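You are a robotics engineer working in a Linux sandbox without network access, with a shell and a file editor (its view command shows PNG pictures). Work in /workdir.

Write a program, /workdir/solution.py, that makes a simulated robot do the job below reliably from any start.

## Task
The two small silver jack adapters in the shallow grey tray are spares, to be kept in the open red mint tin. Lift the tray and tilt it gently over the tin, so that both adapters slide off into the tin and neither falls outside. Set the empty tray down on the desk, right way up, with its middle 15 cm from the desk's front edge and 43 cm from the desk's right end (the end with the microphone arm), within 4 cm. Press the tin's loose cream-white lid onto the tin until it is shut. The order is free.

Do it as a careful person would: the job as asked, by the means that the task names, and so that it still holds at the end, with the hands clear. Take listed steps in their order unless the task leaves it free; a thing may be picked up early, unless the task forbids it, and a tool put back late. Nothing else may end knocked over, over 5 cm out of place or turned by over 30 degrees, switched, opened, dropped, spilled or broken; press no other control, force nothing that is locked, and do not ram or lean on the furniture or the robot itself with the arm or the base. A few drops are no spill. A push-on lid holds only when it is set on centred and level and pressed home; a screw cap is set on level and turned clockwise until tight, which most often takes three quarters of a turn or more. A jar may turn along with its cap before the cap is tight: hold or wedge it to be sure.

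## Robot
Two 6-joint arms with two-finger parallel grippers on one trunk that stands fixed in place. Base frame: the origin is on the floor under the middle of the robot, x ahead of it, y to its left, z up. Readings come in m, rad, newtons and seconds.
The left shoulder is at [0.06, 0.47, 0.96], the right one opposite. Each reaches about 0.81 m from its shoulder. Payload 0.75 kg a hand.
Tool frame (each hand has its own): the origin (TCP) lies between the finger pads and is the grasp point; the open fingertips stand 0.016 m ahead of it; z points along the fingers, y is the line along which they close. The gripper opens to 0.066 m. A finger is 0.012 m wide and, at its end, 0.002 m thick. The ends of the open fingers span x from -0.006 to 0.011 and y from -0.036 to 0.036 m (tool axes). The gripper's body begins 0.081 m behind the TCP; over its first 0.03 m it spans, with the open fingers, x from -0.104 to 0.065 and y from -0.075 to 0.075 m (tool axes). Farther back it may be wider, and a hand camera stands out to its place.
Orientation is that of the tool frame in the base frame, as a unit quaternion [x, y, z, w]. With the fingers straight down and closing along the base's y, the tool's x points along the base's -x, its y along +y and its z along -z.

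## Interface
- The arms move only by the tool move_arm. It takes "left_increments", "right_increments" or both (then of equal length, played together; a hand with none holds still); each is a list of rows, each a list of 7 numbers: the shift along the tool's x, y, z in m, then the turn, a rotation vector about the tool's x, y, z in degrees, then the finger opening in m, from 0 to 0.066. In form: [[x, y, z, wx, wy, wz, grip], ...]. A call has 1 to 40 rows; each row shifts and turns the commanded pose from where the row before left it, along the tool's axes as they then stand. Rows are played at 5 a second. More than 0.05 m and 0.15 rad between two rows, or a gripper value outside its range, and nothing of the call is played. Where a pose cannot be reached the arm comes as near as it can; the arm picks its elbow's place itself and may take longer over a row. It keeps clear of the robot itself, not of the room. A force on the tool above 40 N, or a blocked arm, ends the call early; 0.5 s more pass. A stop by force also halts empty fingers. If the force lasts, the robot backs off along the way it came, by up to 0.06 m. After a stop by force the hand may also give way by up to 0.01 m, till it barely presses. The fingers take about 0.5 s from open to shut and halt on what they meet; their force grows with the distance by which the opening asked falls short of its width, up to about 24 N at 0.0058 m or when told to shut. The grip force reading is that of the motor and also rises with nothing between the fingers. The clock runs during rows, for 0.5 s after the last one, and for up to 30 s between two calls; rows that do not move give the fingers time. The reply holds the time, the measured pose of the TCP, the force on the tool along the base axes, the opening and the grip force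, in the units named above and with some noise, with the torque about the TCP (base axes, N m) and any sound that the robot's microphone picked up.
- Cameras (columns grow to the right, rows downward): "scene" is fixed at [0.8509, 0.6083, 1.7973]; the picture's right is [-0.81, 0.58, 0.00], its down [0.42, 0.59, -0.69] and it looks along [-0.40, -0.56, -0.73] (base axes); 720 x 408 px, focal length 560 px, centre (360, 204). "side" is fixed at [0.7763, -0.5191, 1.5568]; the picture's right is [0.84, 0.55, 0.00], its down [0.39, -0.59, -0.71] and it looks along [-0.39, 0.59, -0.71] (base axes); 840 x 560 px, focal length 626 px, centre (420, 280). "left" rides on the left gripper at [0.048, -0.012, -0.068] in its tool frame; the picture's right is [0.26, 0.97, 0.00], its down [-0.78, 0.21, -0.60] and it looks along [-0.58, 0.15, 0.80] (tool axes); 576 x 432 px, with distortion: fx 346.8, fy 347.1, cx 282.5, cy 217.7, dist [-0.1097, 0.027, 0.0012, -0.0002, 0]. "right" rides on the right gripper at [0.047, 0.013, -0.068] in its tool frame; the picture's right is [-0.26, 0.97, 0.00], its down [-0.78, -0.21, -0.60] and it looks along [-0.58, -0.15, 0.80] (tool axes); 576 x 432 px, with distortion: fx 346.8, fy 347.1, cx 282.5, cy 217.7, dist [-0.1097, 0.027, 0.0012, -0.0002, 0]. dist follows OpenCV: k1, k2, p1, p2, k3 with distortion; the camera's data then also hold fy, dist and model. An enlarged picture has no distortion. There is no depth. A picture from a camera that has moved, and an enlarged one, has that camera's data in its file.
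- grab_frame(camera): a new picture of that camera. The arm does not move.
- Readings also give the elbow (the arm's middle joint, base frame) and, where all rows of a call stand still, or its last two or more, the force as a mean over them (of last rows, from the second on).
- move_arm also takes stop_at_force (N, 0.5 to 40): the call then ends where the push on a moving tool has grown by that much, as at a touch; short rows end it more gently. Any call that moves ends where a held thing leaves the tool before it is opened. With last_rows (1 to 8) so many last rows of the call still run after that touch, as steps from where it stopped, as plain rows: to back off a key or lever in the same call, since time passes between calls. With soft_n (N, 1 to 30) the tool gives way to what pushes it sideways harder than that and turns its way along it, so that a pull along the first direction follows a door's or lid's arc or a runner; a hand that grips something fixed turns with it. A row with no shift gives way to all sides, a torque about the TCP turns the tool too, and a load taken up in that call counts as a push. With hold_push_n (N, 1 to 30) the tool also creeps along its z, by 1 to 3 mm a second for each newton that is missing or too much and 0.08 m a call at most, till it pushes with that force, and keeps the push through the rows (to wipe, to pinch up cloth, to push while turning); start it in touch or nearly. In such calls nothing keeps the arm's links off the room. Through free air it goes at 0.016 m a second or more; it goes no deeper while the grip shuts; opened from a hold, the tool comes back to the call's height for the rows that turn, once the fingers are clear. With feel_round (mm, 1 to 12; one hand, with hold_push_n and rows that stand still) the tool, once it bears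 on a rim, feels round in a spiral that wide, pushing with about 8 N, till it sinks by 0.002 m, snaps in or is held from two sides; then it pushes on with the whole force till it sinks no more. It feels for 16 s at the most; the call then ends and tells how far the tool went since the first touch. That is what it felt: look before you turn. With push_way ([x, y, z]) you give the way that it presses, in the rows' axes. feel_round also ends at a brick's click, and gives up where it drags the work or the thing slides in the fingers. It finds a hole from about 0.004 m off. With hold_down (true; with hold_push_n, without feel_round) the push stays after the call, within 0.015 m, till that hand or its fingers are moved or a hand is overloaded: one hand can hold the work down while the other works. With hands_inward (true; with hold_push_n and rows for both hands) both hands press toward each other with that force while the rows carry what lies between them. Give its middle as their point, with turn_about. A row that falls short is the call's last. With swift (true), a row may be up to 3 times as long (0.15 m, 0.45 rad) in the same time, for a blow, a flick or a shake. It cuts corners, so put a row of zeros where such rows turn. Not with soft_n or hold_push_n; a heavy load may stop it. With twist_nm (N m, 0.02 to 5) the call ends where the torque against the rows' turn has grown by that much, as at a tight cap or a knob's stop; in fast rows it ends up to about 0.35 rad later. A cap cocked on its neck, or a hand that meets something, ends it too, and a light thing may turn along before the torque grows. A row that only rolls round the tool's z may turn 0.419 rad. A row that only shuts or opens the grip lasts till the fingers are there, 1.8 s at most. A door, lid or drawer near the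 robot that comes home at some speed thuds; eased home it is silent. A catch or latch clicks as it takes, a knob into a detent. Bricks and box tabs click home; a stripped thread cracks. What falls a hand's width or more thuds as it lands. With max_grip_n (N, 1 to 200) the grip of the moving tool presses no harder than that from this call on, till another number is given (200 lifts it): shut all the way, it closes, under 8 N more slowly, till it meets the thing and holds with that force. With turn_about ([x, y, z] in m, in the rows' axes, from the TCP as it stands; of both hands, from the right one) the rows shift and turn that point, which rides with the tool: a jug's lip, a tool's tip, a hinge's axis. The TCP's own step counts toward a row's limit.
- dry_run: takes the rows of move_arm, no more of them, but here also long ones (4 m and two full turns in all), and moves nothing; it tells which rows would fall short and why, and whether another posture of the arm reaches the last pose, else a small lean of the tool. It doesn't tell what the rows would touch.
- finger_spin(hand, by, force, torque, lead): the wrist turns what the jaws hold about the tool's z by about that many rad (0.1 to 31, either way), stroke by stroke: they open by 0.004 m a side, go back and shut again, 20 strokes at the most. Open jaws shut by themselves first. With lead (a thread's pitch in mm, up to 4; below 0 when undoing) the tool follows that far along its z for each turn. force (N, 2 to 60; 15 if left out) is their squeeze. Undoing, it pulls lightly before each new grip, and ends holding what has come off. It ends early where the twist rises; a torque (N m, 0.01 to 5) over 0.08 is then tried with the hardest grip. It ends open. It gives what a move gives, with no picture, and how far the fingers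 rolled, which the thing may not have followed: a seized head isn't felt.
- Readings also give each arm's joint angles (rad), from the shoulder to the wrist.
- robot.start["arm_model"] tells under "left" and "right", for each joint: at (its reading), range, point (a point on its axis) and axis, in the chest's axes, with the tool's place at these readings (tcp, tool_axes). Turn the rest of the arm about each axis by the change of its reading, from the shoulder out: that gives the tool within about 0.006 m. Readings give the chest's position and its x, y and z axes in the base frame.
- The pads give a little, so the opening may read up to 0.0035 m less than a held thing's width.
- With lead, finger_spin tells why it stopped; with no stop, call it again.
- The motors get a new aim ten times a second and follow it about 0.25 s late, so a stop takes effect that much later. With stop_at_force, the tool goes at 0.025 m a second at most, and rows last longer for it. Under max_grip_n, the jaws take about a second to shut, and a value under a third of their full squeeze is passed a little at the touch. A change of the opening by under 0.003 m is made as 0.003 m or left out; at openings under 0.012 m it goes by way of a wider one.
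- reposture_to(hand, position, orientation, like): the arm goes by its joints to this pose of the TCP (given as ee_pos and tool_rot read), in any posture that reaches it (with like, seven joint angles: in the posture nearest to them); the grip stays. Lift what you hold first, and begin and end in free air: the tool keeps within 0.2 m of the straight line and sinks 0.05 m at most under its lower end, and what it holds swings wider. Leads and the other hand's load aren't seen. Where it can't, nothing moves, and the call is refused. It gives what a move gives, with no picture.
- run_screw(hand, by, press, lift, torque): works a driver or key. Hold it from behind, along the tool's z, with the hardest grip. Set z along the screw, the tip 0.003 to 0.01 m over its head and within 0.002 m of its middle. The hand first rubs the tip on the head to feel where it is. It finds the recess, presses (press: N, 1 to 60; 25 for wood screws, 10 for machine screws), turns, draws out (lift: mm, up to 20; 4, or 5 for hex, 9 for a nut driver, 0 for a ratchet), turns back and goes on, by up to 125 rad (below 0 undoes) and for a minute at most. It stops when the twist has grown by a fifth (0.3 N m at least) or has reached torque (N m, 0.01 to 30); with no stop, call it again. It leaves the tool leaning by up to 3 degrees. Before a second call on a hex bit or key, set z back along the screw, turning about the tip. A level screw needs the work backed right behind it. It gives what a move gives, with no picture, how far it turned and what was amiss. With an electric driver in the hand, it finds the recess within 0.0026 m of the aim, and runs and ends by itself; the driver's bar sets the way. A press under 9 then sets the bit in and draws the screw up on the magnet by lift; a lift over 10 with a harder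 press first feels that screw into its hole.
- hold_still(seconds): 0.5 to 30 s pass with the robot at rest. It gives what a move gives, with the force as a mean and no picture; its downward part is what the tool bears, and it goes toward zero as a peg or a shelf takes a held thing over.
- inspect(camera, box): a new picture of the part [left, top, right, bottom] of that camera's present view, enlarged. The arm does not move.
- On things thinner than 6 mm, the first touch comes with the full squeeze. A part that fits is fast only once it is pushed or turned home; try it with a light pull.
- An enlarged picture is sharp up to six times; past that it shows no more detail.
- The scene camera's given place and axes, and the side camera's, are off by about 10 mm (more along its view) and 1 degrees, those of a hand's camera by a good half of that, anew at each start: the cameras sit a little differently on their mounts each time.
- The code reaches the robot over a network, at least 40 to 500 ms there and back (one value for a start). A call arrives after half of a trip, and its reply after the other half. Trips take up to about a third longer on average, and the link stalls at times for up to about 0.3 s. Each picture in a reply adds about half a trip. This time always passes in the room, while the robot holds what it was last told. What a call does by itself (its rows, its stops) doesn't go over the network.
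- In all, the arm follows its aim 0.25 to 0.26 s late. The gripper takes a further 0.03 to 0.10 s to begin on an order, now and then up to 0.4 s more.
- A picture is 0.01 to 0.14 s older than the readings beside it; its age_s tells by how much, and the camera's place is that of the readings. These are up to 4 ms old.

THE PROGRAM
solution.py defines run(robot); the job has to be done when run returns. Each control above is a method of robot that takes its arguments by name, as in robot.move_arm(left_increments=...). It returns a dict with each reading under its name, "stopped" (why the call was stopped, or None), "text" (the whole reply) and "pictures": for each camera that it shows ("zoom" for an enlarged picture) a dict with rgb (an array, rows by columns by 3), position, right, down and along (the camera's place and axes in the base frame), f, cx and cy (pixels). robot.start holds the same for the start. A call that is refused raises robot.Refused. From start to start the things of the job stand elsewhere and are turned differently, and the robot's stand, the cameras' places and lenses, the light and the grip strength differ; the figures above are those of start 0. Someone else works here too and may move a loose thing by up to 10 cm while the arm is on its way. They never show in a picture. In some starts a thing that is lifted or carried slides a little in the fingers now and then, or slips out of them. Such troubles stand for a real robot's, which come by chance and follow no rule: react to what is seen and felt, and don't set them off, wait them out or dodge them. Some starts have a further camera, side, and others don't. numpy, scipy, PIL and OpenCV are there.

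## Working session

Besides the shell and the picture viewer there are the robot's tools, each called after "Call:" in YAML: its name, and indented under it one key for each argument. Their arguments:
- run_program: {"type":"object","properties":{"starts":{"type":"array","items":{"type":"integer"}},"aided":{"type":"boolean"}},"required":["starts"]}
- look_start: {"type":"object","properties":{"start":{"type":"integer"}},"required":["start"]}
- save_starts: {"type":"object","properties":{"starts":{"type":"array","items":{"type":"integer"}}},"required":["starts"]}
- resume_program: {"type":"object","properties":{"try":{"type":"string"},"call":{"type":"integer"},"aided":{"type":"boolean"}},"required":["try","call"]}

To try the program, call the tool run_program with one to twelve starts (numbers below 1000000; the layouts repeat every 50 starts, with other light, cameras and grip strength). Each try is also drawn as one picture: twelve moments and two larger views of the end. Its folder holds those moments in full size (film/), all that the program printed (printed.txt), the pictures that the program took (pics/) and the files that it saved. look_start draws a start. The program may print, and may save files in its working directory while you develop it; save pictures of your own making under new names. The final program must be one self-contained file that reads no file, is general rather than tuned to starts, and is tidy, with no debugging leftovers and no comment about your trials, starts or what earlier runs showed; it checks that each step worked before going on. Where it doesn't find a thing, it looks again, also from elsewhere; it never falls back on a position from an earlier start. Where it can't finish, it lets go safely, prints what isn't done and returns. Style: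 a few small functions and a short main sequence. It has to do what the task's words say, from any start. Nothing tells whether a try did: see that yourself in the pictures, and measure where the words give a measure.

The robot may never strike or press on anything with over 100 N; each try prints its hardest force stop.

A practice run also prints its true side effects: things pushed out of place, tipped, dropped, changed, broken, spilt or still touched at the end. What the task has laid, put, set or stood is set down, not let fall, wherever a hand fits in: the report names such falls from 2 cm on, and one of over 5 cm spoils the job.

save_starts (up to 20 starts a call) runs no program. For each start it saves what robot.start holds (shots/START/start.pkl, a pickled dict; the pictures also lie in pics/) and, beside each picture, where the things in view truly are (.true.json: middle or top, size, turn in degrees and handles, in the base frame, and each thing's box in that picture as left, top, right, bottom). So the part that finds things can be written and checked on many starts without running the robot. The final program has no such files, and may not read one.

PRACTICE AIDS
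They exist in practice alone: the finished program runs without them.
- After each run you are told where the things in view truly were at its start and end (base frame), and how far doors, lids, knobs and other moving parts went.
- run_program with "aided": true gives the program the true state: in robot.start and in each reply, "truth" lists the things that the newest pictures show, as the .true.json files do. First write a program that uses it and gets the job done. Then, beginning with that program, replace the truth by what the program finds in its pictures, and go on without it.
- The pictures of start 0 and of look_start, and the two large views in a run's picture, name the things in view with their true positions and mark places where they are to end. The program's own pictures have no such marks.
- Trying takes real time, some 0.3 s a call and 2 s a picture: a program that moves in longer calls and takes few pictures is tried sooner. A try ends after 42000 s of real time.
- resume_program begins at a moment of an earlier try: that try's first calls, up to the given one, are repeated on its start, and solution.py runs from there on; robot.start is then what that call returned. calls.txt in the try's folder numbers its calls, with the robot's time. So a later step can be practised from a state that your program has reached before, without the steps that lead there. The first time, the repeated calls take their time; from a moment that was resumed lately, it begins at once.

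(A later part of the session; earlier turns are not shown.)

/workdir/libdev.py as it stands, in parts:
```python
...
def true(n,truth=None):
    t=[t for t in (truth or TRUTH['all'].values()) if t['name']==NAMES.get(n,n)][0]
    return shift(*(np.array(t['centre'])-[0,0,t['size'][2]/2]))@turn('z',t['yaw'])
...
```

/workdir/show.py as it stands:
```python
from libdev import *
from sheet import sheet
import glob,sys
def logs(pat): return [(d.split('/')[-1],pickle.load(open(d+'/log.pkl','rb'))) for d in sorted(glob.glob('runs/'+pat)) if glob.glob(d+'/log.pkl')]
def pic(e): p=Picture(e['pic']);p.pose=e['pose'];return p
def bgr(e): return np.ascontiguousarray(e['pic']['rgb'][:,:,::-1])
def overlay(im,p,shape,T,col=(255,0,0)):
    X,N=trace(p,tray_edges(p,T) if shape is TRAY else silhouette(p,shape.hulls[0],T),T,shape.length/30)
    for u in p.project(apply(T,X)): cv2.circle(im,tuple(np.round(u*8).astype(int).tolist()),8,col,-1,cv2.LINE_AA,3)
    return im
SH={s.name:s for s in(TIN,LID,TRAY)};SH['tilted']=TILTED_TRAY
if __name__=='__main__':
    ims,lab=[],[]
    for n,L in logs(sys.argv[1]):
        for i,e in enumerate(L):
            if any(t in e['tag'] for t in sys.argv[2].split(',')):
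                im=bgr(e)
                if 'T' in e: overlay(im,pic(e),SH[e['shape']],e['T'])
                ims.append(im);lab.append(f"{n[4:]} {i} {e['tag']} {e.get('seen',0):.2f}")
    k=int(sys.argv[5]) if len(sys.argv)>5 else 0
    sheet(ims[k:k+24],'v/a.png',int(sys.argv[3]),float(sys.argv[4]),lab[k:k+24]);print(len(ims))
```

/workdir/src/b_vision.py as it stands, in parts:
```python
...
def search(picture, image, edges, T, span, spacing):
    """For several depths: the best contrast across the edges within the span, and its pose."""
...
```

```bash
cd /workdir/src; cat e_job.py; cat log.py; cat dev.py
```

```text
# ---------------------------------------------------------------- the job

TRAY_GOAL = shift(0.15, 0.425)  # from the desk's front right corner
TRAY_TURN = turn('z', 65)  # how the tray is turned at its goal
WORK = turn('z', 85)  # how the tin is turned while it is filled and shut
POUR_GRASP = pinch(-(TRAY.length - TRAY_WALL) / 2, 0, TRAY_FLOOR + 0.012, -90, -25)
TILTS = (65, 70, 78, 86, 93, 100, 107, 114, 120)
LEANS = (10, 20, 30, 40, 50)
WALLS = (0, 90, 180, 270)


def end_grasp(z, flip, lean, skew=0):
    """A grasp across the tin or its lid, near one end so that the camera sees past it."""
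    return turn('z', flip) @ pinch(-0.02, 0, z, skew, lean)


def wall_grasp(shape, thickness, z, wall, flip, lean):
    """A pinch of the middle of the wall that lies at the heading wall."""
    across = shape.width if wall % 180 else shape.length
    return turn('z', wall) @ pinch((across - thickness) / 2, 0, z, flip, lean)


def tipped(angle):
    """The tray tilted toward its lip, the wall at +y: the lip at y = 0, the lowest edge at z = 0."""
    tray = turn('x', -angle)
    low = apply(tray, TRAY.hulls[0])[:, 2].min()
    lip = apply(tray, (0, TRAY.width / 2 - TRAY_WALL, TRAY.height))
    return shift(0, -lip[1], -low) @ tray


def pouring(angle, along=0.0):
    """The tray's pose in the tin's frame, with the point along its lip over the opening."""
    gap = np.interp(angle, (65, 86), (0.032, 0.015))
    return shift(-along, -0.011, TIN.height + gap) @ tipped(angle)


def pour_way(tray, tin, angle):
    """The tray's way from the desk to above the tin; it is tilted by the angle while still low."""
    lip = tray @ inv(tipped(0))
    return [*(LIFT @ lip @ tipped(a) for a in (0, angle / 2, angle)),
            shift(z=0.1) @ lip @ tipped(angle), tin @ pouring(angle)]


class Job(Handler):
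    """The steps of the job. Each raises Trouble unless it worked, and may then be tried again."""

    def __init__(self, robot):
        super().__init__(robot)
        self.corner = self.home = self.tray_from_afar = self.along = None
        self.poured, self.push = False, 28

    def survey(self):
        """Calibrate the hands' cameras; find the tray, the desk's corner, the lid and the tin."""
        for side, spots in (('right', (0.19, 0.23, 0.15)), ('left', (0.29, 0.25, 0.33))):
            self.arms[side].calibrate(hand(x, -0.21 * SIGN[side], 1.08, -20, 5) for x in spots)
        self.search(self.arms['right'], TRAY, 0.25, shift(0.45, -0.13, DESK) @ TRAY_TURN)
        self.measure_desk()
        self.examine(self.arms['right'], TRAY)
        self.front = shift(*self.tray_goal()[:3, 3]) @ shift(-0.15, 0.115)
        front, arm = self.front[0, 3], self.use('left')
        self.search(arm, LID, 0.2, shift(front + 0.1, 0.15, DESK))
        self.search(arm, TIN, 0.25, shift(front + 0.18, 0.05, DESK))
        self.examine(arm, LID)

    def measure_desk(self):
        """See the tray, what lies in it and the desk's corner, all from one place."""
        arm, near = self.use('right'), self.at['tray']
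        front, end = near[:2, 3] - (0.16, 0.54) if self.corner is None else self.corner[:2, 3]
        arm.opening = 0
        for back, aside in ((0, 0), (0.03, 0.05), (-0.02, -0.04)):
            x, y = 0.1 - back, end + 0.3 + aside
            ahead = 0.44 * np.tan(np.arctan2(front - x, 0.44) + np.radians(26))
            arm.move(arm.aimed((x, y, DESK + 0.44), (x + ahead, y, DESK)), rest=3)
            with suppress(Trouble):
                T = facing(find(arm, TRAY, near, 0.14), TRAY_TURN)
                corner = level(inv(T) @ desk_corner(arm.look(), T))
                self.along = adapters_along(arm.look(TRAY, T, 0.005), T)
                self.note(TRAY, T, near)
                self.corner, self.tray_from_afar = self.at['tray'] @ corner, self.at['tray']
                return
        raise Trouble('the tray and the edges of the desk are not seen together')

    def tray_goal(self):
        """The tray's goal. A small gap between its far and its close view is the far view's error."""
        goal = (self.corner @ TRAY_GOAL)[:3, 3]
        if apart(self.at['tray'], self.tray_from_afar) < 0.045:
            goal = goal + (self.at['tray'] - self.tray_from_afar)[:3, 3]
        return facing(shift(*goal[:2], DESK) @ TRAY_TURN, self.at['tray'])

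    def tray_plans(self):
        """The short walls are best to hold, since the adapters cannot roll against them."""
        goal = self.tray_goal()
        for lean, wall, flip in product((20, 35, 50), WALLS, (90, -90)):
            grasp = wall_grasp(TRAY, TRAY_WALL, TRAY_FLOOR + 0.012, wall, flip, lean)
            yield Plan('right', grasp, TRAY_WALL, [LIFT @ goal, goal], lean + wall % 180)

    def place_tray(self):
        """Shift the tray until it is seen at its goal."""
        for _ in range(4):
            if self.at['tray'] is not self.tray_from_afar:
                self.measure_desk()
            if (apart(self.at['tray'], self.corner @ TRAY_GOAL) < 0.02
                    and (self.poured or abs(heading(self.at['tray']) - heading(TRAY_TURN)) < 12)):
                return
            self.carry(TRAY, self.tray_plans, 0.01)
        raise Trouble('the tray does not get to its goal')

    def bother(self, tin):
        """How hard it is to fill and shut the tin at a pose: 0 at best, inf if it cannot be done."""
        tin = facing(tin, WORK)
        lid = ON_TIN @ tin @ end_grasp(0.011, 180, 30)
        crowding = max(0.17 - apart(tin, self.at['tray']), 0.115 - apart(tin, self.at['lid']), 0)
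        if abs(heading(tin) - heading(WORK)) > 12 or tin[0, 3] < 0.4 or crowding > 0.035:
            return np.inf
        return (600 * crowding + self.strain('left', LIFT @ lid, lid)
                + self.strain('right', *(tin @ pouring(a) @ POUR_GRASP for a in TILTS[1::4])))

    def tin_plans(self):
        ys = sorted(np.arange(-0.1, 0.07, 0.01), key=abs)
        spots = [shift(x, y, DESK) @ WORK for x in (0.43, 0.455) for y in ys]
        bother, work = min(((self.bother(T), T) for T in spots), key=lambda pair: pair[0])
        for skew, lean, side, goal in product((0, 12, -12), LEANS, SIGN, (work, work @ turn('z', 180))):
            way, cost = [LIFT @ goal, goal], lean + 2 * abs(skew) + bother
            for flip in (0, 180):
                yield Plan(side, end_grasp(0.052, flip, lean, skew), TIN.width, way, cost)
            for wall, flip in product(WALLS, (90 + skew, -90 + skew)):
                yield Plan(side, wall_grasp(TIN, TIN_WALL, 0.062, wall, flip, lean), TIN_WALL, way, cost + 40)

    def ready_tin(self):
        """Bring the tin to where both arms reach it well."""
        for _ in range(4):
            if self.bother(self.at['tin']) < 25:
                self.examine(self.use('left'), TIN)
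                if self.bother(self.at['tin']) < 25:
                    return
            _, start = self.carry(TIN, self.tin_plans)
            if self.home is None:
                self.home = start
        raise Trouble('the tin does not get to a good place')

    def pour_plans(self):
        tray, tin = self.at['tray'], facing(self.at['tin'], WORK)
        return [Plan('right', POUR_GRASP, TRAY_WALL, pour_way(tray, tin, TILTS[0]))]

    def pour(self):
        """Tilt the tray over the tin, set it down again and see that it is empty."""
        if not self.poured:
            self.place_tray()
            self.ready_tin()
            _, tray = self.take(TRAY, self.pour_plans)
            self.tilt_tray(tray, self.along if abs(self.along or 0) > 0.012 else 0)
        self.measure_desk()
        if self.along is not None:
            self.poured = False
            raise Trouble('an adapter has stayed in the tray')

    def tilt_tray(self, home, along):
        """Tilt the held tray step by step, steered by what the left camera sees of tray and tin."""
        eye, arm = self.arms['left'], self.arms['right']
        place, grasp = facing(self.at['tin'], WORK), POUR_GRASP
        eye.move(eye.aimed(apply(place, (0.27, 0.07, 0.27)), apply(place, (0, 0, 0.17))), rest=2)
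        tin, span = find(eye, TIN, place, 0.05), 0.03
        place = shift(z=home[2, 3] - DESK) @ place
        arm.lift()
        arm.follow(*(T @ grasp for T in pour_way(home, place, TILTS[0])[1:]))
        for angle in TILTS:
            goal = place @ pouring(angle, along) @ grasp
            arm.nudge(goal, speed=0.05 if angle < 80 else 0.025)
            arm.settle(goal, within=0.003)
            arm.move(rest=2 if angle < TILTS[-1] else 8)
            probe(eye, angle)
            tin = sight(eye, TIN, tin, 0.4, 0.01)
            tray = inv(tin) @ sight(eye, TILTED_TRAY, tin @ inv(place) @ arm.pose @ inv(grasp), 0.3, span,
                                    turns=(-10, 0, 10, 20), axis='x')
            place, span = shift(*(arm.pose - place @ tray @ grasp)[:3, 3]) @ place, 0.015
            grasp = inv(place @ tray) @ arm.pose
        self.poured = True
        way = [shift(z=0.02) @ place @ pouring(TILTS[-1], along), *pour_way(home, shift(z=0.02) @ place, 90)[::-1]]
        arm.follow(*(T @ grasp for T in way))
        arm.put(home @ grasp)

    def lid_plans(self):
        above = LIFT @ ON_TIN @ self.at['tin']
        risen = shift(z=(above - self.at['lid'])[2, 3]) @ self.at['lid']
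        for lean, flip in product(LEANS, (0, 180)):
            goal = facing(above, WORK) @ turn('z', 180 + flip)
            yield Plan('left', end_grasp(0.011, flip, lean), LID.width, [risen, goal], lean)

    def shut_tin(self):
        """Set the lid on the tin, press it home and try it by lifting the tin by it."""
        if self.at['lid'][2, 3] < DESK + 0.03:
            self.ready_tin()
        plan, T = self.take(LID, self.lid_plans)
        arm, sunk = self.arms['left'], shift(z=(T - self.at['lid'])[2, 3])
        arm.lift()
        grasp = inv(sight(arm, LID, arm.pose @ inv(plan.grasp), 0.3, 0.008)) @ arm.pose
        arm.follow(*(sunk @ P @ grasp for P in plan.way))
        tin, span = sunk @ plan.way[-1] @ inv(LIFT @ ON_TIN), 0.025
        for _ in range(5):
            arm.move(rest=2)
            grasp = inv(sight(arm, LID, arm.pose @ inv(grasp), 0.3, 0.006)) @ arm.pose
            tin, span = sight(arm, TIN, tin, 0.2, span), 0.008
            goal = tin @ ON_TIN @ shift(z=0.016) @ grasp
            miss = inv(goal @ inv(grasp)) @ arm.pose @ inv(grasp)
            if norm(miss[:2, 3]) < 0.0012 and miss[2, 3] < 0.006 and abs(heading(miss)) < 1.5:
                break
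            arm.settle(goal, 0.001, 0.004)
        lid = arm.put(shift(z=-0.016) @ goal) @ inv(grasp)
        self.at['tin'] = facing(shift(z=DESK - tin[2, 3]) @ level(tin), self.at['tin'])
        self.at['lid'] = ON_TIN @ self.at['tin']
        arm.set_fingers(0)
        top = shift(*lid[:3, 3]) @ pinch(0, 0, LID.height + 0.011, -55, 25)
        arm.touch_down(top)
        arm.press(self.push)
        self.push = 36
        arm.settle(LIFT @ top, 0.005, 0.008)
        self.try_lid()

    def try_lid(self):
        """A shut lid lifts the tin, which then keeps its place in the hand's picture."""
        arm = self.arms['left']
        plan, T = self.take(LID, lambda: (plan._replace(way=[]) for plan in self.lid_plans()))
        standing = arm.look()
        arm.lift()
        lifted = arm.look()
        arm.put(T @ plan.grasp)
        if red_unchanged(standing, lifted) < 0.65:
            raise Trouble('the lid does not hold')

    def return_plans(self):
        for short, angle in product((0, 0.012, 0.024, 0.034), (0, 10, -10, 20, -20)):
            goal = shift(-short) @ self.home @ turn('z', angle) @ ON_TIN
            for lean, side, flip in product(LEANS, SIGN, (0, 180)):
                cost = lean + 2000 * short + 3 * abs(angle)
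                yield Plan(side, end_grasp(-0.002, flip, lean), LID.width, [LIFT @ goal, goal], cost)

    def return_tin(self):
        """Put the shut tin back where it stood, or as near to that as an arm reaches."""
        if self.home is not None:
            arm, _ = self.carry(LID, self.return_plans)
            T = self.examine(arm, LID)
            miss = inv(ON_TIN @ self.home) @ facing(T, self.home)
            if norm(miss[:3, 3]) > 0.042 or abs(heading(miss)) > 25:
                raise Trouble('the tin is not back in its place')

    def attempt(self, step, tries=4):
        """Do a step; after trouble, let go safely and try it anew."""
        for _ in range(tries):
            try:
                step()
                return True
            except Trouble as trouble:
                print(f'Trouble: {trouble}.')
                self.clear()
        return False

    def clear(self):
        """Free both hands and take them off the desk."""
        for arm in self.arms.values():
            for _ in range(3):
                with suppress(Trouble):
                    arm.let_go()
                    self.park(arm)
                    break


def run(robot):
    job = Job(robot)
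    steps = [(job.survey, 'finding the things'),
             (job.pour, 'pouring the adapters into the tin'),
             (job.place_tray, 'setting the tray down at its goal'),
             (job.shut_tin, 'shutting the tin'),
             (job.return_tin, 'putting the tin back')]
    while steps and job.attempt(steps[0][0]):
        steps.pop(0)
    job.clear()
    print('Not done: ' + ', '.join(name for _, name in steps) + '.' if steps else 'The job is done.')

import sys,traceback,time
_fit,_marks,_run,_corner,_refine=fit,adapters_along,run,desk_corner,refine
OUT=open('trace.txt','w')
def say(*a): print(TRUTH.get('call'),*a,file=OUT,flush=True)
def mm(v): return ','.join('%.0f'%(x*1000) for x in v)
def show(T): return mm(T[:3,3])+'/'+','.join('%.0f'%a for a in Rotation.from_matrix(T[:3,:3]).as_euler('xyz',degrees=True))
def fit(picture,shape,guess,span=0.02,turns=(0,),axis='z',sway=0.08):
    T,q=_fit(picture,shape,guess,span,turns,axis,sway)
    f=sys._getframe(2);tag=f.f_code.co_name if f.f_code.co_name!='find' else f.f_back.f_code.co_name
    name='tilted' if shape is TILTED_TRAY else shape.name
    keep(tag,picture,T=T,shape=name,seen=q,guess=guess,span=span,turns=turns,sway=sway,call=TRUTH['call'])
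    try: t=true(shape.name);e='E %s/%.0f'%(mm(apply(T,(0,0,shape.height/2))-apply(t,(0,0,shape.height/2))),heading(inv(facing(t,T))@T))
    except Exception: e=''
    say('#%d'%(len(LOG)-1),tag,name,'%.2f'%q,show(T),'G',mm((T-guess)[:3,3]),e)
    return T,q
def refine(picture,image,edges_at,T,spacing,leeway,*a):
    T,q=_refine(picture,image,edges_at,T,spacing,leeway,*a)
    if spacing==0.001: keep('cal',picture,seen=q,tool=T);say('#%d'%(len(LOG)-1),'cal %.2f'%q)
    return T,q
def probe(eye,angle):
    t=eye.robot.grab_frame(camera='left').get('truth')
    if not t: return
    g=lambda n:[x for x in t if x['name']==n]
    if not(g('mint tin') and g('badge blank tray')): return
    tin=facing(true('tin',t),WORK);tr_=g('badge blank tray')[0];th=tr_['tilt'];c=apply(inv(tin),tr_['centre']);R=turn('x',-th)
    lip=c+apply(R,(0,.0475,.007));low=c[2]+min(apply(R,(0,.05,.007))[2],apply(R,(0,.05,-.007))[2])-.07
    say('POUR',angle,th,'tin',mm(tin[:2,3]),'lip',mm(lip[:2]),'gap',mm([low]),'ad',[mm(apply(inv(tin),x['centre'])) for x in g('jack adapter')])
def adapters_along(picture,tray):
    m=_marks(picture,tray);keep('marks',picture,T=tray,shape='tray',seen=m or 0);say('#%d'%(len(LOG)-1),'marks',m);return m
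_red=red_unchanged
def red_unchanged(a,b):
    r=_red(a,b);say('red_unchanged %.2f'%r);return r
def above(job,tag):
    t=job.at['tin'];side,yaw=('right',0) if t[1,3]<.02 else ('left',180)
    arm=job.use(side);arm.opening=OPEN;V=arm.viewpoint(t@shift(z=.035))
    P=shift(*t[:3,3])@shift(z=.22)@turn('z',yaw)@turn('x',180)@inv(arm.mount)
    say('ABOVE',side,stretch(side,V,P))
    arm.move(V,P);arm.settle(P,.004,.01);arm.move(rest=2)
    p=arm.look(TIN,t,.02);T,q=_fit(p,TIN,t,.02);keep('above',p,T=T,shape='tin',seen=q);arm.move(V)
def desk_corner(picture,tray):
    keep('desk',picture,T=tray,shape='tray');return _corner(picture,tray)
def wrap(cls,name,after=None):
    f=getattr(cls,name)
    def g(s,*a,**k):
        try: r=f(s,*a,**k)
        except Trouble as t: say(name,'TROUBLE',t);raise
        if after: after(s,r,*a,**k)
        return r
    g.__name__=name;setattr(cls,name,g)
def state():
    return [(n,mm(true(n)[:3,3]),round(heading(true(n)))) for n in('tin','lid') if NAMES[n] in TRUTH['all']]
wrap(Arm,'touch_down',lambda s,r,goal:say('touch',s.side,mm((s.pose-goal)[:3,3]),round(s.reading[s.side+'_contact_force'][2])))
wrap(Arm,'grip',lambda s,r,w:say('grip',s.side,s.width))
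wrap(Arm,'press',lambda s,r,f:say('press',f,s.reading['stopped']))
MOV=open('moves.txt','w')
def mv(s,r,*a,**k):
    f=sys._getframe(2);n=f.f_code.co_name+'<'+f.f_back.f_code.co_name+'<'+f.f_back.f_back.f_code.co_name
    print(TRUTH['call'],s.side[0],n,'pose',','.join('%.1f'%(x*1000) for x in s.pose[:3,3]),'cmd-pose',mm((s.command-s.pose)[:3,3]),'F',np.round(s.reading[s.side+'_contact_force']).astype(int).tolist(),'q',np.degrees(s.reading[s.side+'_joint angles']).round().astype(int).tolist(),'lag',s.lag.round(1).tolist(),'w',s.width,file=MOV,flush=True)
wrap(Arm,'move',mv)
wrap(Job,'take',lambda s,r,shape,p:say('took',shape.name,r[0].side,'lean %.0f'%(180-tilt(r[0].grasp)),'to',show(r[0].way[-1]) if r[0].way else ''))
wrap(Job,'measure_desk',lambda s,r:say('DESK',show(s.corner),'tray rel',show(inv(s.corner)@s.at['tray']),'true',mm(true('tray')[:2,3]-np.array(TRUTH['all']['studio desk']['top'][:2])+[.18,.71]) if 'studio desk' in TRUTH['all'] else ''))
wrap(Job,'attempt',lambda s,r,step:say('==== STEP',step.__name__,r,state()))
wrap(Job,'pour',lambda s,r:above(s,'above'))
def run(robot):
    try: _run(Spy(robot))
    finally: dump()


# ---- dev
import pickle
np.set_printoptions(precision=4,suppress=True,linewidth=200)
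LOG=[];TRUTH={}
def show(T): return 'mm %s deg %s'%((T[:3,3]*1000).round(1),Rotation.from_matrix(T[:3,:3]).as_euler('xyz',degrees=True).round(1))
NAMES={'tin':'mint tin','lid':'mint tin lid','tray':'badge blank tray'}
def true(n,truth=None):
    t=[t for t in (truth or TRUTH['all'].values()) if t['name']==NAMES.get(n,n)][0]
    return shift(*(np.array(t['centre'])-[0,0,t['size'][2]/2]))@turn('z',t['yaw'])
class Spy:
    def __init__(s,robot):
        s.robot=robot;s.start=robot.start;s.Refused=robot.Refused;TRUTH['all']={};s.note(robot.start);s.n=0
    def note(s,r):
        for t in r.get('truth') or []: TRUTH['all'][t['name']]=t
        if r.get('truth'): TRUTH['last']=r['truth']
        for k,p in (r.get('pictures') or {}).items(): TRUTH['pic']=p
        TRUTH['time']=r.get('time_s')
        for line in r.get('text','').split('\n'):
            if 'say' in globals() and any(w in line.lower() for w in ('click','thud','sound','heard','slip')): say('SOUND',line[:200])
    def __getattr__(s,k):
        f=getattr(s.robot,k)
        def g(**a):
            r=f(**a);s.note(r);s.n+=1;TRUTH['call']=s.n;return r
        return g
def keep(tag,picture,**k): LOG.append(dict(tag=tag,pic=TRUTH['pic'],pose=picture.pose,truth=dict(TRUTH['all']),last=TRUTH.get('last'),**k))
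def dump(): pickle.dump(LOG,open('log.pkl','wb'))
def tr(robot,names=('mint tin','mint tin lid'),cam='scene'):
    t=robot.grab_frame(camera=cam)['truth']
    print('TRUTH',[(x['name'][-4:],x['centre'],x['yaw'],x['tilt']) for x in t if x['name'] in names]);return t
```

```bash
cd /workdir; for f in t31.py t32.py t33.py t34.py t35.py pick.py ed.py lay.py; do echo "## $f"; cat $f; done; ls runs | tail -30; cp -r src src_v2
```

```text
## t31.py
from show import *
xs,ys=np.arange(-.066,.066,.001),np.arange(-.046,.046,.001)
D=[]
for n,L in logs('0[123]*'):
    if n<'015': continue
    for i,e in enumerate(L):
        if not e.get('last') or e['tag']!='marks': continue
        ad=[x for x in e['last'] if x['name']=='jack adapter']
        tt=facing(true('tray',e['truth'].values()),e['T']);x=[apply(inv(tt),a['centre'])*1000 for a in ad if apart(shift(*a['centre']),tt)<.08]
        D.append((n[1:3]+n[9:]+' %d'%i,np.nan_to_num(overhead(pic(e),darkness,e['T']@shift(z=.008),xs,ys)),np.array(x)))
pickle.dump(D,open('marks.pkl','wb'));print(len(D))
## t32.py
from show import *
D=pickle.load(open('marks.pkl','rb'));xs=np.arange(-66,66.)
def blob(im,k,th):
    lines=cv2.morphologyEx(im,cv2.MORPH_TOPHAT,np.ones((k,k)))>th
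    m=cv2.morphologyEx(lines.astype(np.uint8),cv2.MORPH_CLOSE,np.ones((9,9)),borderValue=0)
    return cv2.morphologyEx(m,cv2.MORPH_OPEN,np.ones((5,5)),borderValue=0)
for k,th in product((5,7,9),(.06,.1,.15)):
    R=[];Z=[];N=[]
    for n,im,x in D:
        m=blob(im,k,th);r=xs[np.nonzero(m)[0]]
        if len(x)==2: R.append((r.mean()-x[:,0].mean(),(r.min()+r.max())/2-x[:,0].mean()));N.append(len(r))
        elif len(x)==0: Z.append(len(r))
    R=np.array(R);print(k,th,R.mean(0).round(1),R.std(0).round(1),R.min(0).round(1),R.max(0).round(1),'two',min(N),max(N),'empty',sorted(Z)[-4:])
k,th=7,.1;ims=[];lab=[]
def err(d):
    r=xs[np.nonzero(blob(d[1],k,th))[0]]
    return abs(r.mean()-d[2][:,0].mean()-1) if len(d[2])==2 else len(r)/30
for n,im,x in sorted(D,key=err)[::-1][:15]:
    ims.append(cv2.resize(np.hstack([np.clip(np.exp(-im)-40,0,255),blob(im,k,th)*255]).astype(np.uint8),None,fx=1.6,fy=1.6)[:,:,None].repeat(3,2));lab.append(n+' %.0f'%err((n,im,x)))
sheet(ims,'v/a.png',5,1,lab)
## t33.py
from show import *
ims=[];lab=[]
for n,L in logs('03[3-9]*'):
    for i,e in enumerate(L):
        if e['tag']!='above': continue
        xs,ys=np.arange(-.036,.036,.00025),np.arange(-.028,.028,.00025)
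        p=pic(e);im=np.dstack([overhead(p,lambda r,g,b:(b,g,r)[k],e['T']@shift(z=.005),xs,ys) for k in range(3)])
        ims.append(np.nan_to_num(im).astype(np.uint8));lab.append(n[1:]+' %.2f'%e['seen'])
sheet(ims,'v/a.png',5,1,lab)
## t34.py
from show import *
ims=[];lab=[]
for n,L in logs('03[1-9]*')+logs('0[4-9]*'):
    for i,e in enumerate(L):
        if e['tag']!='above' or 'T' not in e: continue
        xs,ys=np.arange(-.03,.03,.0005),np.arange(-.022,.022,.0005)
        p=pic(e);im=np.nan_to_num(overhead(p,lambda r,g,b:-np.log(b+40),e['T']@shift(z=.008),xs,ys));o=[];M=[]
        for k,th in ((5,.2),(5,.3),(7,.3),(7,.4)):
            m=cv2.morphologyEx(im,cv2.MORPH_TOPHAT,np.ones((k,1)))>th
            m=cv2.morphologyEx(m.astype(np.uint8),cv2.MORPH_OPEN,np.ones((1,3)))
            o.append('%4d %3d'%(m.sum(),cv2.connectedComponents(cv2.dilate(m,np.ones((3,3))))[0]-1));M.append(m*255)
        print(n,*o,sep=' | ')
        ims.append(np.hstack([np.exp(-im)-40]+M[2:3]).clip(0,255).astype(np.uint8)[:,:,None].repeat(3,2));lab.append(n[1:3]+n[9:])
sheet(ims[-24:],'v/a.png',6,1.3,lab[-24:])
## t35.py
from show import *
def count(p,tin,dbg):
    steps=np.arange(-.056,.056,.0005)
    im=np.nan_to_num(overhead(p,lambda r,g,b:np.log(b+40),tin@shift(z=.008),steps,steps),nan=3.7)
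    grid=np.mgrid[-52:53,-52:53]/2;best=[]
    for angle in range(0,360,6):
        u,v=np.tensordot(turn('z',angle)[:2,:2],grid,1)
        radius=np.where(u>4,4.9,3.4)
        body=(np.abs(u)<23)&(np.abs(v)<radius)
        look=np.where((np.abs(u-4)<.6)|(np.abs(u+13)<.4),-1,np.cos(np.pi*v/radius))
        s=cv2.matchTemplate(im,look.astype(np.float32),cv2.TM_CCOEFF_NORMED,mask=body.astype(np.float32))
        best.append(np.nan_to_num(s,posinf=0,neginf=0))
    best=np.array(best);out=[];n=best.shape[1];g=np.mgrid[:n,:n]
    for k in range(3):
        a,i,j=np.unravel_index(best.argmax(),best.shape);out.append((round(float(best.max()),2),int(a*6),int(i-n//2)/2,int(j-n//2)/2))
        u,v=np.tensordot(turn('z',a*6)[:2,:2],(g-np.array([i,j])[:,None,None])/2,1)
        best[:,(np.abs(u)<30)&(np.abs(v)<6)]=0
    return out
for n,L in logs('03[1-9]*')+logs('0[4-9]*'):
    for i,e in enumerate(L):
        if e['tag']=='above' and 'T' in e: print(n,count(pic(e),e['T'],0))
## pick.py
from show import *
L=logs(sys.argv[1])[0][1];ims=[];lab=[]
for i in map(int,sys.argv[2].split(',')):
    e=L[i];im=bgr(e)
    if 'T' in e: overlay(im,pic(e),SH[e['shape']],e['T'])
    ims.append(im);lab.append(f"{i} {e['tag']} {e.get('seen',0):.2f}")
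sheet(ims,'v/a.png',int(sys.argv[3]),float(sys.argv[4]),lab)
## ed.py
def sub(f,a,b):
    f='/workdir/src/'+f
    s=open(f).read(); assert s.count(a)==1,(f,a,s.count(a)); open(f,'w').write(s.replace(a,b))
## lay.py
import json,glob,os,pickle
import numpy as np
def layout(s):
    T={}
    for f in glob.glob(f'shots/{s}/pics/*.true.json'):
        for t in json.load(open(f))['things']: T.setdefault(t['name'],t)
    return T
STARTS=[s for s in range(50) if os.path.exists(f'shots/{s}/start.pkl')]
if __name__=='__main__':
  for s in STARTS:
    T=layout(s);d=pickle.load(open(f'shots/{s}/start.pkl','rb'))
    t=T['mint tin'];print(s,T['studio desk']['top'][:2],'tin',t['centre'][:2],round(t['yaw']),'tray',T['badge blank tray']['centre'][:2],round(T['badge blank tray']['yaw']),'side' if 'side' in d['pictures'] else '-',np.round(d['left_ee_pos'],2),np.round(d['right_ee_pos'],2))
019_start20
019_start36
019_start6
020_start18
021_start18
022_start18
023_start20
024_start18
025_start18
026_start18
027_start18
028_start0
028_start18
028_start20
029_start18
030_start20
031_start20
032_start0
032_start18
032_start36
032_start38
033_start0
033_start18
033_start36
033_start38
034_start0
034_start18
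034_start20
034_start36
034_start6
```

```bash
cd /workdir; python3 lay.py; for s in 18 20; do echo == $s; grep -E "POUR|took|TROUBLE|STEP|red_|SOUND|marks|DESK" runs/034_start$s/trace.txt | cut -c1-170; done
```

```text
0 [0.52, -0.01] tin [0.623, 0.044] 93 tray [0.5, -0.18] -90 side [0.27 0.1  1.13] [ 0.26 -0.12  1.13]
1 [0.52, 0.04] tin [0.579, 0.003] 19 tray [0.5, -0.13] -90 side [0.26 0.12 1.16] [ 0.26 -0.13  1.13]
2 [0.42, -0.01] tin [0.509, 0.019] 78 tray [0.4, -0.18] -90 side [0.28 0.08 1.12] [ 0.26 -0.13  1.13]
3 [0.47, 0.04] tin [0.351, 0.049] 151 tray [0.45, -0.13] -90 side [0.27 0.11 1.13] [ 0.27 -0.11  1.13]
4 [0.42, -0.01] tin [0.514, 0.035] 129 tray [0.4, -0.18] -90 side [0.28 0.06 1.12] [ 0.26 -0.12  1.13]
5 [0.52, -0.01] tin [0.564, -0.014] 71 tray [0.5, -0.18] -90 side [0.27 0.1  1.13] [ 0.31 -0.17  1.13]
6 [0.47, -0.01] tin [0.587, -0.015] 37 tray [0.45, -0.18] -90 side [0.27 0.1  1.13] [ 0.31 -0.18  1.13]
7 [0.42, 0.04] tin [0.519, 0.095] 56 tray [0.4, -0.13] -90 side [0.27 0.11 1.13] [ 0.28 -0.09  1.13]
8 [0.42, 0.04] tin [0.53, 0.101] 176 tray [0.4, -0.13] -90 side [0.27 0.11 1.13] [ 0.28 -0.09  1.13]
9 [0.52, -0.01] tin [0.574, 0.057] 99 tray [0.5, -0.18] -90 side [0.28 0.09 1.13] [ 0.26 -0.13  1.13]
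10 [0.42, 0.04] tin [0.321, 0.052] 168 tray [0.4, -0.13] -90 side [0.28 0.09 1.13] [ 0.26 -0.13  1.13]
11 [0.47, 0.04] tin [0.356, 0.04] 73 tray [0.45, -0.13] -90 side [0.28 0.09 1.15] [ 0.26 -0.13  1.13]
12 [0.47, 0.09] tin [0.467, 0.052] -28 tray [0.45, -0.08] -90 side [0.27 0.1  1.13] [ 0.26 -0.13  1.13]
13 [0.52, 0.04] tin [0.54, 0.013] 37 tray [0.5, -0.13] -90 side [0.26 0.12 1.13] [ 0.26 -0.13  1.13]
14 [0.47, 0.04] tin [0.557, 0.056] -96 tray [0.45, -0.13] -90 side [0.26 0.12 1.13] [ 0.26 -0.13  1.13]
15 [0.47, 0.09] tin [0.55, -0.004] -3 tray [0.45, -0.08] -90 side [0.26 0.13 1.13] [ 0.26 -0.12  1.13]
16 [0.42, 0.04] tin [0.359, 0.052] 101 tray [0.4, -0.13] -90 side [0.26 0.13 1.13] [ 0.27 -0.12  1.13]
17 [0.47, -0.01] tin [0.551, 0.077] 103 tray [0.45, -0.18] -90 side [0.28 0.09 1.13] [ 0.31 -0.18  1.13]
18 [0.52, 0.04] tin [0.422, 0.06] 8 tray [0.5, -0.13] -90 side [0.28 0.09 1.13] [ 0.26 -0.12  1.13]
19 [0.47, 0.04] tin [0.354, 0.059] 120 tray [0.45, -0.13] -90 side [0.26 0.13 1.13] [ 0.31 -0.17  1.13]
20 [0.42, 0.09] tin [0.358, 0.068] -51 tray [0.4, -0.08] -90 side [0.26 0.12 1.13] [ 0.27 -0.11  1.13]
21 [0.47, 0.04] tin [0.562, -0.034] -47 tray [0.45, -0.13] -90 side [0.28 0.09 1.13] [ 0.31 -0.17  1.13]
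22 [0.42, 0.04] tin [0.494, 0.075] -135 tray [0.4, -0.13] -90 side [0.26 0.12 1.13] [ 0.31 -0.17  1.13]
23 [0.47, 0.04] tin [0.533, 0.118] 74 tray [0.45, -0.13] -90 side [0.3  0.18 1.13] [ 0.27 -0.12  1.15]
24 [0.47, 0.04] tin [0.517, 0.072] 12 tray [0.45, -0.13] -90 side [0.31 0.17 1.13] [ 0.26 -0.13  1.13]
25 [0.52, -0.01] tin [0.598, 0.013] 69 tray [0.5, -0.18] -90 side [0.28 0.06 1.13] [ 0.31 -0.18  1.13]
26 [0.47, 0.04] tin [0.365, 0.042] -153 tray [0.45, -0.13] -90 side [0.27 0.12 1.13] [ 0.27 -0.12  1.13]
27 [0.47, 0.04] tin [0.532, 0.067] 98 tray [0.45, -0.13] -90 side [0.27 0.1  1.13] [ 0.27 -0.1   1.13]
28 [0.52, 0.04] tin [0.595, 0.12] -8 tray [0.5, -0.13] -90 side [0.26 0.13 1.13] [ 0.27 -0.11  1.13]
29 [0.47, -0.01] tin [0.534, -0.026] -110 tray [0.45, -0.18] -90 side [0.4  0.47 1.12] [ 0.3  -0.18  1.13]
30 [0.42, 0.04] tin [0.47, 0.031] -11 tray [0.4, -0.13] -90 side [0.27 0.1  1.13] [ 0.27 -0.11  1.13]
31 [0.52, -0.01] tin [0.582, 0.093] -54 tray [0.5, -0.18] -90 side [0.27 0.1  1.13] [ 0.26 -0.13  1.13]
32 [0.52, 0.04] tin [0.406, 0.085] 125 tray [0.5, -0.13] -90 side [0.27 0.1  1.13] [ 0.27 -0.11  1.13]
33 [0.47, 0.09] tin [0.404, 0.107] -16 tray [0.45, -0.08] -90 side [0.29 0.2  1.13] [ 0.28 -0.08  1.13]
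35 [0.52, -0.01] tin [0.412, 0.052] -95 tray [0.5, -0.18] -90 side [0.27 0.11 1.13] [ 0.3  -0.19  1.13]
36 [0.52, 0.09] tin [0.565, 0.072] -153 tray [0.5, -0.08] -90 side [0.26 0.13 1.13] [ 0.28 -0.08  1.13]
37 [0.47, 0.09] tin [0.521, 0.104] -87 tray [0.45, -0.08] -90 side [0.31 0.17 1.13] [ 0.28 -0.07  1.12]
38 [0.42, 0.04] tin [0.547, 0.079] -82 tray [0.4, -0.13] -90 side [0.27 0.1  1.13] [ 0.26 -0.12  1.13]
39 [0.42, 0.04] tin [0.392, 0.032] 87 tray [0.4, -0.13] -90 side [0.28 0.09 1.13] [ 0.26 -0.13  1.13]
== 18
13 #5 marks -0.0034999999999999476
13 DESK 337,-652,800/0,0,1 tray rel 164,532,0/0,0,89 true 160,540
27 ==== STEP survey True [('tin', '422,60,800', 8), ('lid', '500,150,800', -90)]
33 #12 marks -0.0034999999999999476
33 DESK 337,-656,800/0,0,1 tray rel 164,536,0/0,0,89 true 160,540
48 took tray right lean 20 to 490,-238,800/0,0,65
68 #17 marks -0.007619999999999957
68 DESK 336,-656,800/0,0,1 tray rel 138,438,0/0,0,67 true 134,442
79 took tin left lean 20 to 430,-0,800/0,0,-95
115 took tray right lean 25 to 476,-4,947/-65,0,85
128 POUR 65 67 tin 431,2 lip 1,-10 gap 33 ad ['-24,-18,115', '2,-20,121']
133 POUR 70 70 tin 431,2 lip -0,-9 gap 23 ad ['-23,-15,103', '4,-19,110']
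138 POUR 78 79 tin 431,2 lip 2,-8 gap 18 ad ['-21,-13,97', '6,-16,104']
143 POUR 86 86 tin 431,2 lip 3,-7 gap 15 ad ['-19,-13,92', '8,-15,101']
148 POUR 93 93 tin 431,0 lip 4,-7 gap 16 ad ['-18,-12,93', '-1,14,8']
153 POUR 100 100 tin 431,0 lip 4,-9 gap 15 ad ['-19,-12,93', '-1,14,8']
158 POUR 107 107 tin 431,0 lip 4,-7 gap 15 ad ['-19,-10,93', '-1,14,8']
163 POUR 114 114 tin 431,3 lip -0,-9 gap 15 ad ['-2,-1,8', '-3,14,8']
168 POUR 120 120 tin 431,3 lip 5,-6 gap 18 ad ['-2,-1,8', '-3,14,8']
194 #44 marks None
194 DESK 334,-653,800/0,0,0 tray rel 128,438,0/0,0,71 true 130,443
200 ==== STEP pour True [('tin', '431,3,800', -97), ('lid', '500,150,800', -90)]
216 took tray right lean 20 to 494,-238,800/0,0,65
238 #50 marks None
238 DESK 333,-653,800/0,0,0 tray rel 150,418,-0/0,0,68 true 151,423
238 ==== STEP place_tray True [('tin', '431,3,800', -97), ('lid', '500,150,800', -90)]
257 took lid left lean 20 to 431,-1,895/0,0,-93
279 SOUND heard: snap
316 took lid left lean 20 to 
333 red_unchanged 0.89
333 ==== STEP shut_tin True [('tin', '429,4,800', -96), ('lid', '429,4,870', -97)]
341 took lid left lean 20 to 423,57,870/0,0,12
369 took lid left lean 10 to 423,57,870/0,0,12
386 ==== STEP return_tin True [('tin', '426,54,800', 11), ('lid', '426,54,870', 9)]
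== 20
13 #5 marks -0.0044999999999999485
13 DESK 238,-649,800/0,0,-1 tray rel 160,534,0/0,0,90 true 160,540
27 ==== STEP survey True [('tin', '358,68,800', -51), ('lid', '400,200,800', -90)]
33 #12 marks -0.0040999999999999474
33 DESK 236,-648,800/0,0,-1 tray rel 160,534,0/0,0,90 true 160,540
49 took tray right lean 20 to 391,-200,800/0,0,65
69 #17 marks -0.00574999999999995
69 DESK 235,-649,800/0,0,-1 tray rel 142,434,0/0,0,65 true 141,439
78 took tin left lean 20 to 430,-0,800/0,0,-95
113 took tray right lean 25 to 480,-5,947/-65,0,85
125 POUR 65 60 tin 431,3 lip 8,0 gap 28 ad ['-10,-7,109', '18,-10,116']
130 POUR 70 68 tin 431,3 lip -5,-11 gap 21 ad ['-23,-18,101', '6,-23,108']
135 POUR 78 78 tin 431,3 lip -5,-10 gap 7 ad ['-23,-14,86', '8,-18,93']
140 POUR 86 84 tin 431,3 lip 2,-9 gap 9 ad ['-17,-14,86', '13,-16,93']
145 POUR 93 93 tin 429,4 lip -2,-13 gap 13 ad ['-19,-16,89', '-3,2,8']
150 POUR 100 100 tin 429,4 lip 3,-10 gap 13 ad ['-17,-14,91', '-3,2,8']
155 POUR 107 107 tin 429,4 lip 0,-12 gap 15 ad ['-18,-15,94', '-3,2,8']
160 POUR 114 114 tin 429,4 lip 3,-10 gap 15 ad ['-5,12,8', '-3,-2,8']
165 POUR 120 120 tin 429,4 lip 1,-14 gap 8 ad ['-5,12,8', '-3,-2,8']
189 #44 marks None
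189 DESK 235,-649,800/0,0,-1 tray rel 132,436,-0/0,0,65 true 131,440
194 ==== STEP pour True [('tin', '429,4,800', -94), ('lid', '400,200,800', -90)]
199 take TROUBLE the tray is not seen where it should be
207 #50 marks None
207 DESK 237,-638,800/0,0,-1 tray rel 118,326,-0/0,0,65 true 119,342
221 took tray right lean 20 to 400,-183,800/0,0,65
223 move TROUBLE the right arm stopped: stopped in row 1 (right hand): the held thing left the tool; the commanded pose is now the measured one
232 #55 marks None
232 DESK 240,-653,800/0,0,-0 tray rel 114,334,0/0,0,64 true 113,337
247 took tray right lean 20 to 397,-196,800/0,0,65
266 #60 marks None
266 DESK 232,-636,800/0,0,-2 tray rel 166,410,0/0,0,65 true 161,419
280 took tray right lean 20 to 386,-196,800/0,0,65
301 #65 marks None
301 DESK 234,-636,800/0,0,-2 tray rel 154,404,-0/0,0,65 true 151,416
316 took tray right lean 20 to 389,-194,800/0,0,65
335 #70 marks None
335 DESK 233,-636,800/0,0,-2 tray rel 158,410,0/0,0,65 true 153,421
335 ==== STEP place_tray True [('tin', '429,4,800', -94), ('lid', '400,200,800', -90)]
355 took lid left lean 20 to 434,-0,895/0,0,86
393 SOUND heard: snap
415 took lid left lean 20 to 
432 red_unchanged 0.98
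432 ==== STEP shut_tin True [('tin', '430,1,800', -95), ('lid', '430,1,870', -94)]
440 took lid left lean 20 to 361,64,870/0,0,-51
459 ==== STEP return_tin True [('tin', '358,66,800', -53), ('lid', '358,66,870', -52)]
```

```bash
cd /workdir; python3 - <<'E'
import json,glob
for f in sorted(glob.glob('shots/0/pics/*.true.json'))[:4]:
    d=json.load(open(f))
    print(f,[k for k in d if k!='things'])
    for t in d['things']:
        if 'desk' in t['name']: print(t)
    for k in d:
        if k!='things': print(k,str(d[k])[:400])
E
grep -h "DESK" runs/0[23]*/trace.txt | grep true | python3 -c "
import sys,re,numpy as np
R=[]
for l in sys.stdin:
    m=re.search(r'rel (-?\d+),(-?\d+).*true (-?\d+),(-?\d+)',l)
    if m: R.append([int(x) for x in m.groups()])
R=np.array(R);E=R[:,:2]-R[:,2:]
n=R[:,3]<470
print(len(R),n.sum(),E[n].mean(0),E[n].std(0),E[n].min(0),E[n].max(0));print(R[n].tolist())
"
```

```text
shots/0/pics/000_left.true.json ['time_s']
{'name': 'studio desk', 'top': [0.52, -0.01, 0.8], 'size': [1.36, 0.34], 'yaw': -90.0}
time_s 0.0
shots/0/pics/000_right.true.json ['time_s']
{'name': 'studio desk', 'top': [0.52, -0.01, 0.8], 'size': [1.36, 0.34], 'yaw': -90.0}
time_s 0.0
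shots/0/pics/000_scene.true.json ['time_s']
{'name': 'studio desk', 'top': [0.52, -0.01, 0.8], 'size': [1.36, 0.34], 'yaw': -90.0}
time_s 0.0
shots/0/pics/000_side.true.json ['time_s']
{'name': 'studio desk', 'top': [0.52, -0.01, 0.8], 'size': [1.36, 0.34], 'yaw': -90.0}
time_s 0.0
70 34 [ 2.08823529 -6.67647059] [2.16071403 3.29634903] [ -2 -16] [ 6 -2]
[[156, 414, 150, 418], [160, 420, 156, 431], [160, 416, 156, 427], [162, 436, 160, 440], [136, 434, 137, 438], [150, 438, 150, 443], [156, 420, 154, 429], [152, 418, 151, 422], [158, 430, 157, 434], [156, 442, 154, 446], [168, 416, 164, 426], [152, 420, 146, 430], [142, 424, 144, 431], [154, 438, 152, 444], [162, 430, 161, 437], [158, 422, 154, 430], [162, 410, 158, 421], [158, 436, 156, 439], [162, 446, 160, 450], [150, 416, 149, 419], [138, 438, 134, 442], [128, 438, 130, 443], [150, 418, 151, 423], [142, 434, 141, 439], [132, 436, 131, 440], [118, 326, 119, 342], [114, 334, 113, 337], [166, 410, 161, 419], [154, 404, 151, 416], [158, 410, 153, 421], [150, 430, 150, 437], [158, 436, 156, 442], [154, 412, 149, 421], [154, 428, 151, 430]]
```

```bash
cd /workdir; python3 - <<'E'
import json,glob
for s in (0,1,2,3,18,20,36):
    T={}
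    for f in glob.glob(f'shots/{s}/pics/*.true.json'):
        d=json.load(open(f))['things']
        ad=[t for t in d if t['name']=='jack adapter']
        if len(ad)==2:
            tr=[t for t in d if 'tray' in t['name']][0]
            print(s,tr['centre'],[(t['centre'],t['size'],t['yaw']) for t in ad]);break
E
for s in 0 36 6; do echo == $s; grep -E "POUR|marks" runs/034_start$s/trace.txt | cut -c1-170; done; python3 t31.py; python3 t32.py
```

```text
0 [0.5, -0.18, 0.807] [([0.5, -0.196, 0.809], [0.046, 0.009, 0.01], -90.0), ([0.509, -0.171, 0.809], [0.046, 0.009, 0.01], -90.0)]
1 [0.5, -0.13, 0.807] [([0.5, -0.146, 0.809], [0.046, 0.009, 0.01], -90.0), ([0.509, -0.121, 0.809], [0.046, 0.009, 0.01], -90.0)]
2 [0.4, -0.18, 0.807] [([0.4, -0.196, 0.809], [0.046, 0.009, 0.01], -90.0), ([0.409, -0.171, 0.809], [0.046, 0.009, 0.01], -90.0)]
3 [0.45, -0.13, 0.807] [([0.45, -0.146, 0.809], [0.046, 0.009, 0.01], -90.0), ([0.459, -0.121, 0.809], [0.046, 0.009, 0.01], -90.0)]
18 [0.5, -0.13, 0.807] [([0.5, -0.146, 0.809], [0.046, 0.009, 0.01], -90.0), ([0.509, -0.121, 0.809], [0.046, 0.009, 0.01], -90.0)]
20 [0.4, -0.08, 0.807] [([0.4, -0.096, 0.809], [0.046, 0.009, 0.01], -90.0), ([0.409, -0.071, 0.809], [0.046, 0.009, 0.01], -90.0)]
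36 [0.5, -0.08, 0.807] [([0.5, -0.096, 0.809], [0.046, 0.009, 0.01], -90.0), ([0.509, -0.071, 0.809], [0.046, 0.009, 0.01], -90.0)]
== 0
13 #5 marks -0.0034999999999999476
33 #12 marks -0.004079999999999945
70 #17 marks -0.0032299999999999517
138 POUR 65 68 tin 429,4 lip 4,-14 gap 41 ad ['-17,-21,123', '10,-24,128']
144 POUR 70 70 tin 429,4 lip 1,-7 gap 26 ad ['-18,-15,105', '10,-17,112']
150 POUR 78 79 tin 429,4 lip 0,-6 gap 22 ad ['-18,-13,100', '11,-15,107']
155 POUR 86 86 tin 429,4 lip 2,-8 gap 12 ad ['-16,-13,89', '12,-14,97']
160 POUR 93 93 tin 429,4 lip 5,-7 gap 15 ad ['-13,-12,91', '16,-8,99']
165 POUR 100 101 tin 428,-2 lip 14,-9 gap 17 ad ['-6,-13,94', '-2,-12,8']
170 POUR 107 107 tin 428,-2 lip 4,-7 gap 15 ad ['-15,-10,94', '-2,-12,8']
175 POUR 114 114 tin 428,-1 lip 4,-6 gap 15 ad ['2,-1,8', '-3,-12,8']
180 POUR 120 120 tin 428,-1 lip -0,-10 gap 11 ad ['2,-1,8', '-3,-12,8']
206 #47 marks None
248 #53 marks None
== 36
13 #5 marks -0.0034999999999999476
32 #12 marks -0.0037999999999999527
64 #17 marks -0.01849999999999996
125 POUR 65 62 tin 419,9 lip 5,-18 gap 5 ad ['-18,-25,86', '11,-30,92']
131 POUR 70 71 tin 419,9 lip 11,-15 gap 17 ad ['-12,-22,98', '17,-25,105']
136 POUR 78 78 tin 419,9 lip 17,-13 gap 15 ad ['-8,-18,94', '24,-21,100']
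142 POUR 86 87 tin 419,9 lip 12,-13 gap 16 ad ['-9,-16,92', '22,-20,101']
147 POUR 93 93 tin 419,9 lip 16,-12 gap 13 ad ['-7,-14,90', '23,-16,98']
153 POUR 100 100 tin 419,9 lip 15,-13 gap 12 ad ['-8,-15,90', '24,-14,96']
158 POUR 107 106 tin 419,8 lip 19,-12 gap 16 ad ['-5,-14,94', '92,8,4']
163 POUR 114 114 tin 419,9 lip 17,-13 gap 15 ad ['-7,14,9', '91,8,4']
168 POUR 120 120 tin 419,9 lip 14,-14 gap 10 ad ['-7,14,9', '91,8,4']
192 #44 marks None
== 6
13 #5 marks -0.004469999999999946
32 #12 marks -0.0034999999999999476
69 #17 marks 0.0015400000000000483
126 POUR 65 67 tin 429,-12 lip 9,-6 gap 26 ad ['-2,-13,106', '27,-16,112']
132 POUR 70 72 tin 429,-12 lip 10,-8 gap 26 ad ['1,-14,106', '30,-17,113']
137 POUR 78 78 tin 429,-12 lip 6,-7 gap 20 ad ['-4,-13,98', '25,-15,106']
142 POUR 86 85 tin 429,-12 lip 4,-7 gap 12 ad ['-5,-12,89', '24,-14,96']
147 POUR 93 93 tin 428,-12 lip 3,-6 gap 16 ad ['-5,-12,93', '-3,10,8']
152 POUR 100 100 tin 428,-12 lip 1,-8 gap 16 ad ['-6,-12,93', '-3,10,8']
157 POUR 107 107 tin 428,-12 lip 2,-9 gap 15 ad ['-7,-12,94', '-3,10,8']
162 POUR 114 114 tin 428,-12 lip 3,-9 gap 16 ad ['-1,-13,8', '-5,17,8']
167 POUR 120 120 tin 428,-12 lip -4,-11 gap 7 ad ['-1,-13,8', '-5,17,8']
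191 #44 marks None
84
5 0.06 [ 0.9 -0.7] [2.  2.1] [-5.9 -7.8] [7.2 5.8] two 812 1327 empty [0, 0, 0, 0]
5 0.1 [ 0.4 -0.9] [2.6 2.4] [-8.4 -9.5] [7.7 5.8] two 657 1283 empty [0, 0, 0, 0]
5 0.15 [-1.5 -1.1] [3.5 2.6] [ -8.5 -10. ] [7.8 5.8] two 565 1209 empty [0, 0, 0, 0]
7 0.06 [ 0.1 -0.9] [2.7 4.9] [ -7.5 -11. ] [ 7.3 12.5] two 1011 1777 empty [0, 0, 70, 116]
7 0.1 [ 0.4 -1. ] [2.2 2.1] [-6.2 -7.8] [7.4 5.3] two 832 1326 empty [0, 0, 0, 0]
7 0.15 [-1.2 -1. ] [3.  2.1] [-6.9 -7.8] [7.4 5.8] two 655 1236 empty [0, 0, 0, 0]
9 0.06 [-1.1 -3.3] [2.5 5.1] [ -8.5 -14.3] [ 4.4 10.5] two 1207 2098 empty [125, 175, 338, 471]
9 0.1 [ 0.4 -1. ] [1.8 2.1] [ -3.7 -10. ] [6.5 5.3] two 976 1646 empty [0, 0, 0, 0]
9 0.15 [ 0.6 -0.7] [1.9 1.7] [-3.5 -4. ] [7.1 5.3] two 855 1315 empty [0, 0, 0, 0]
```

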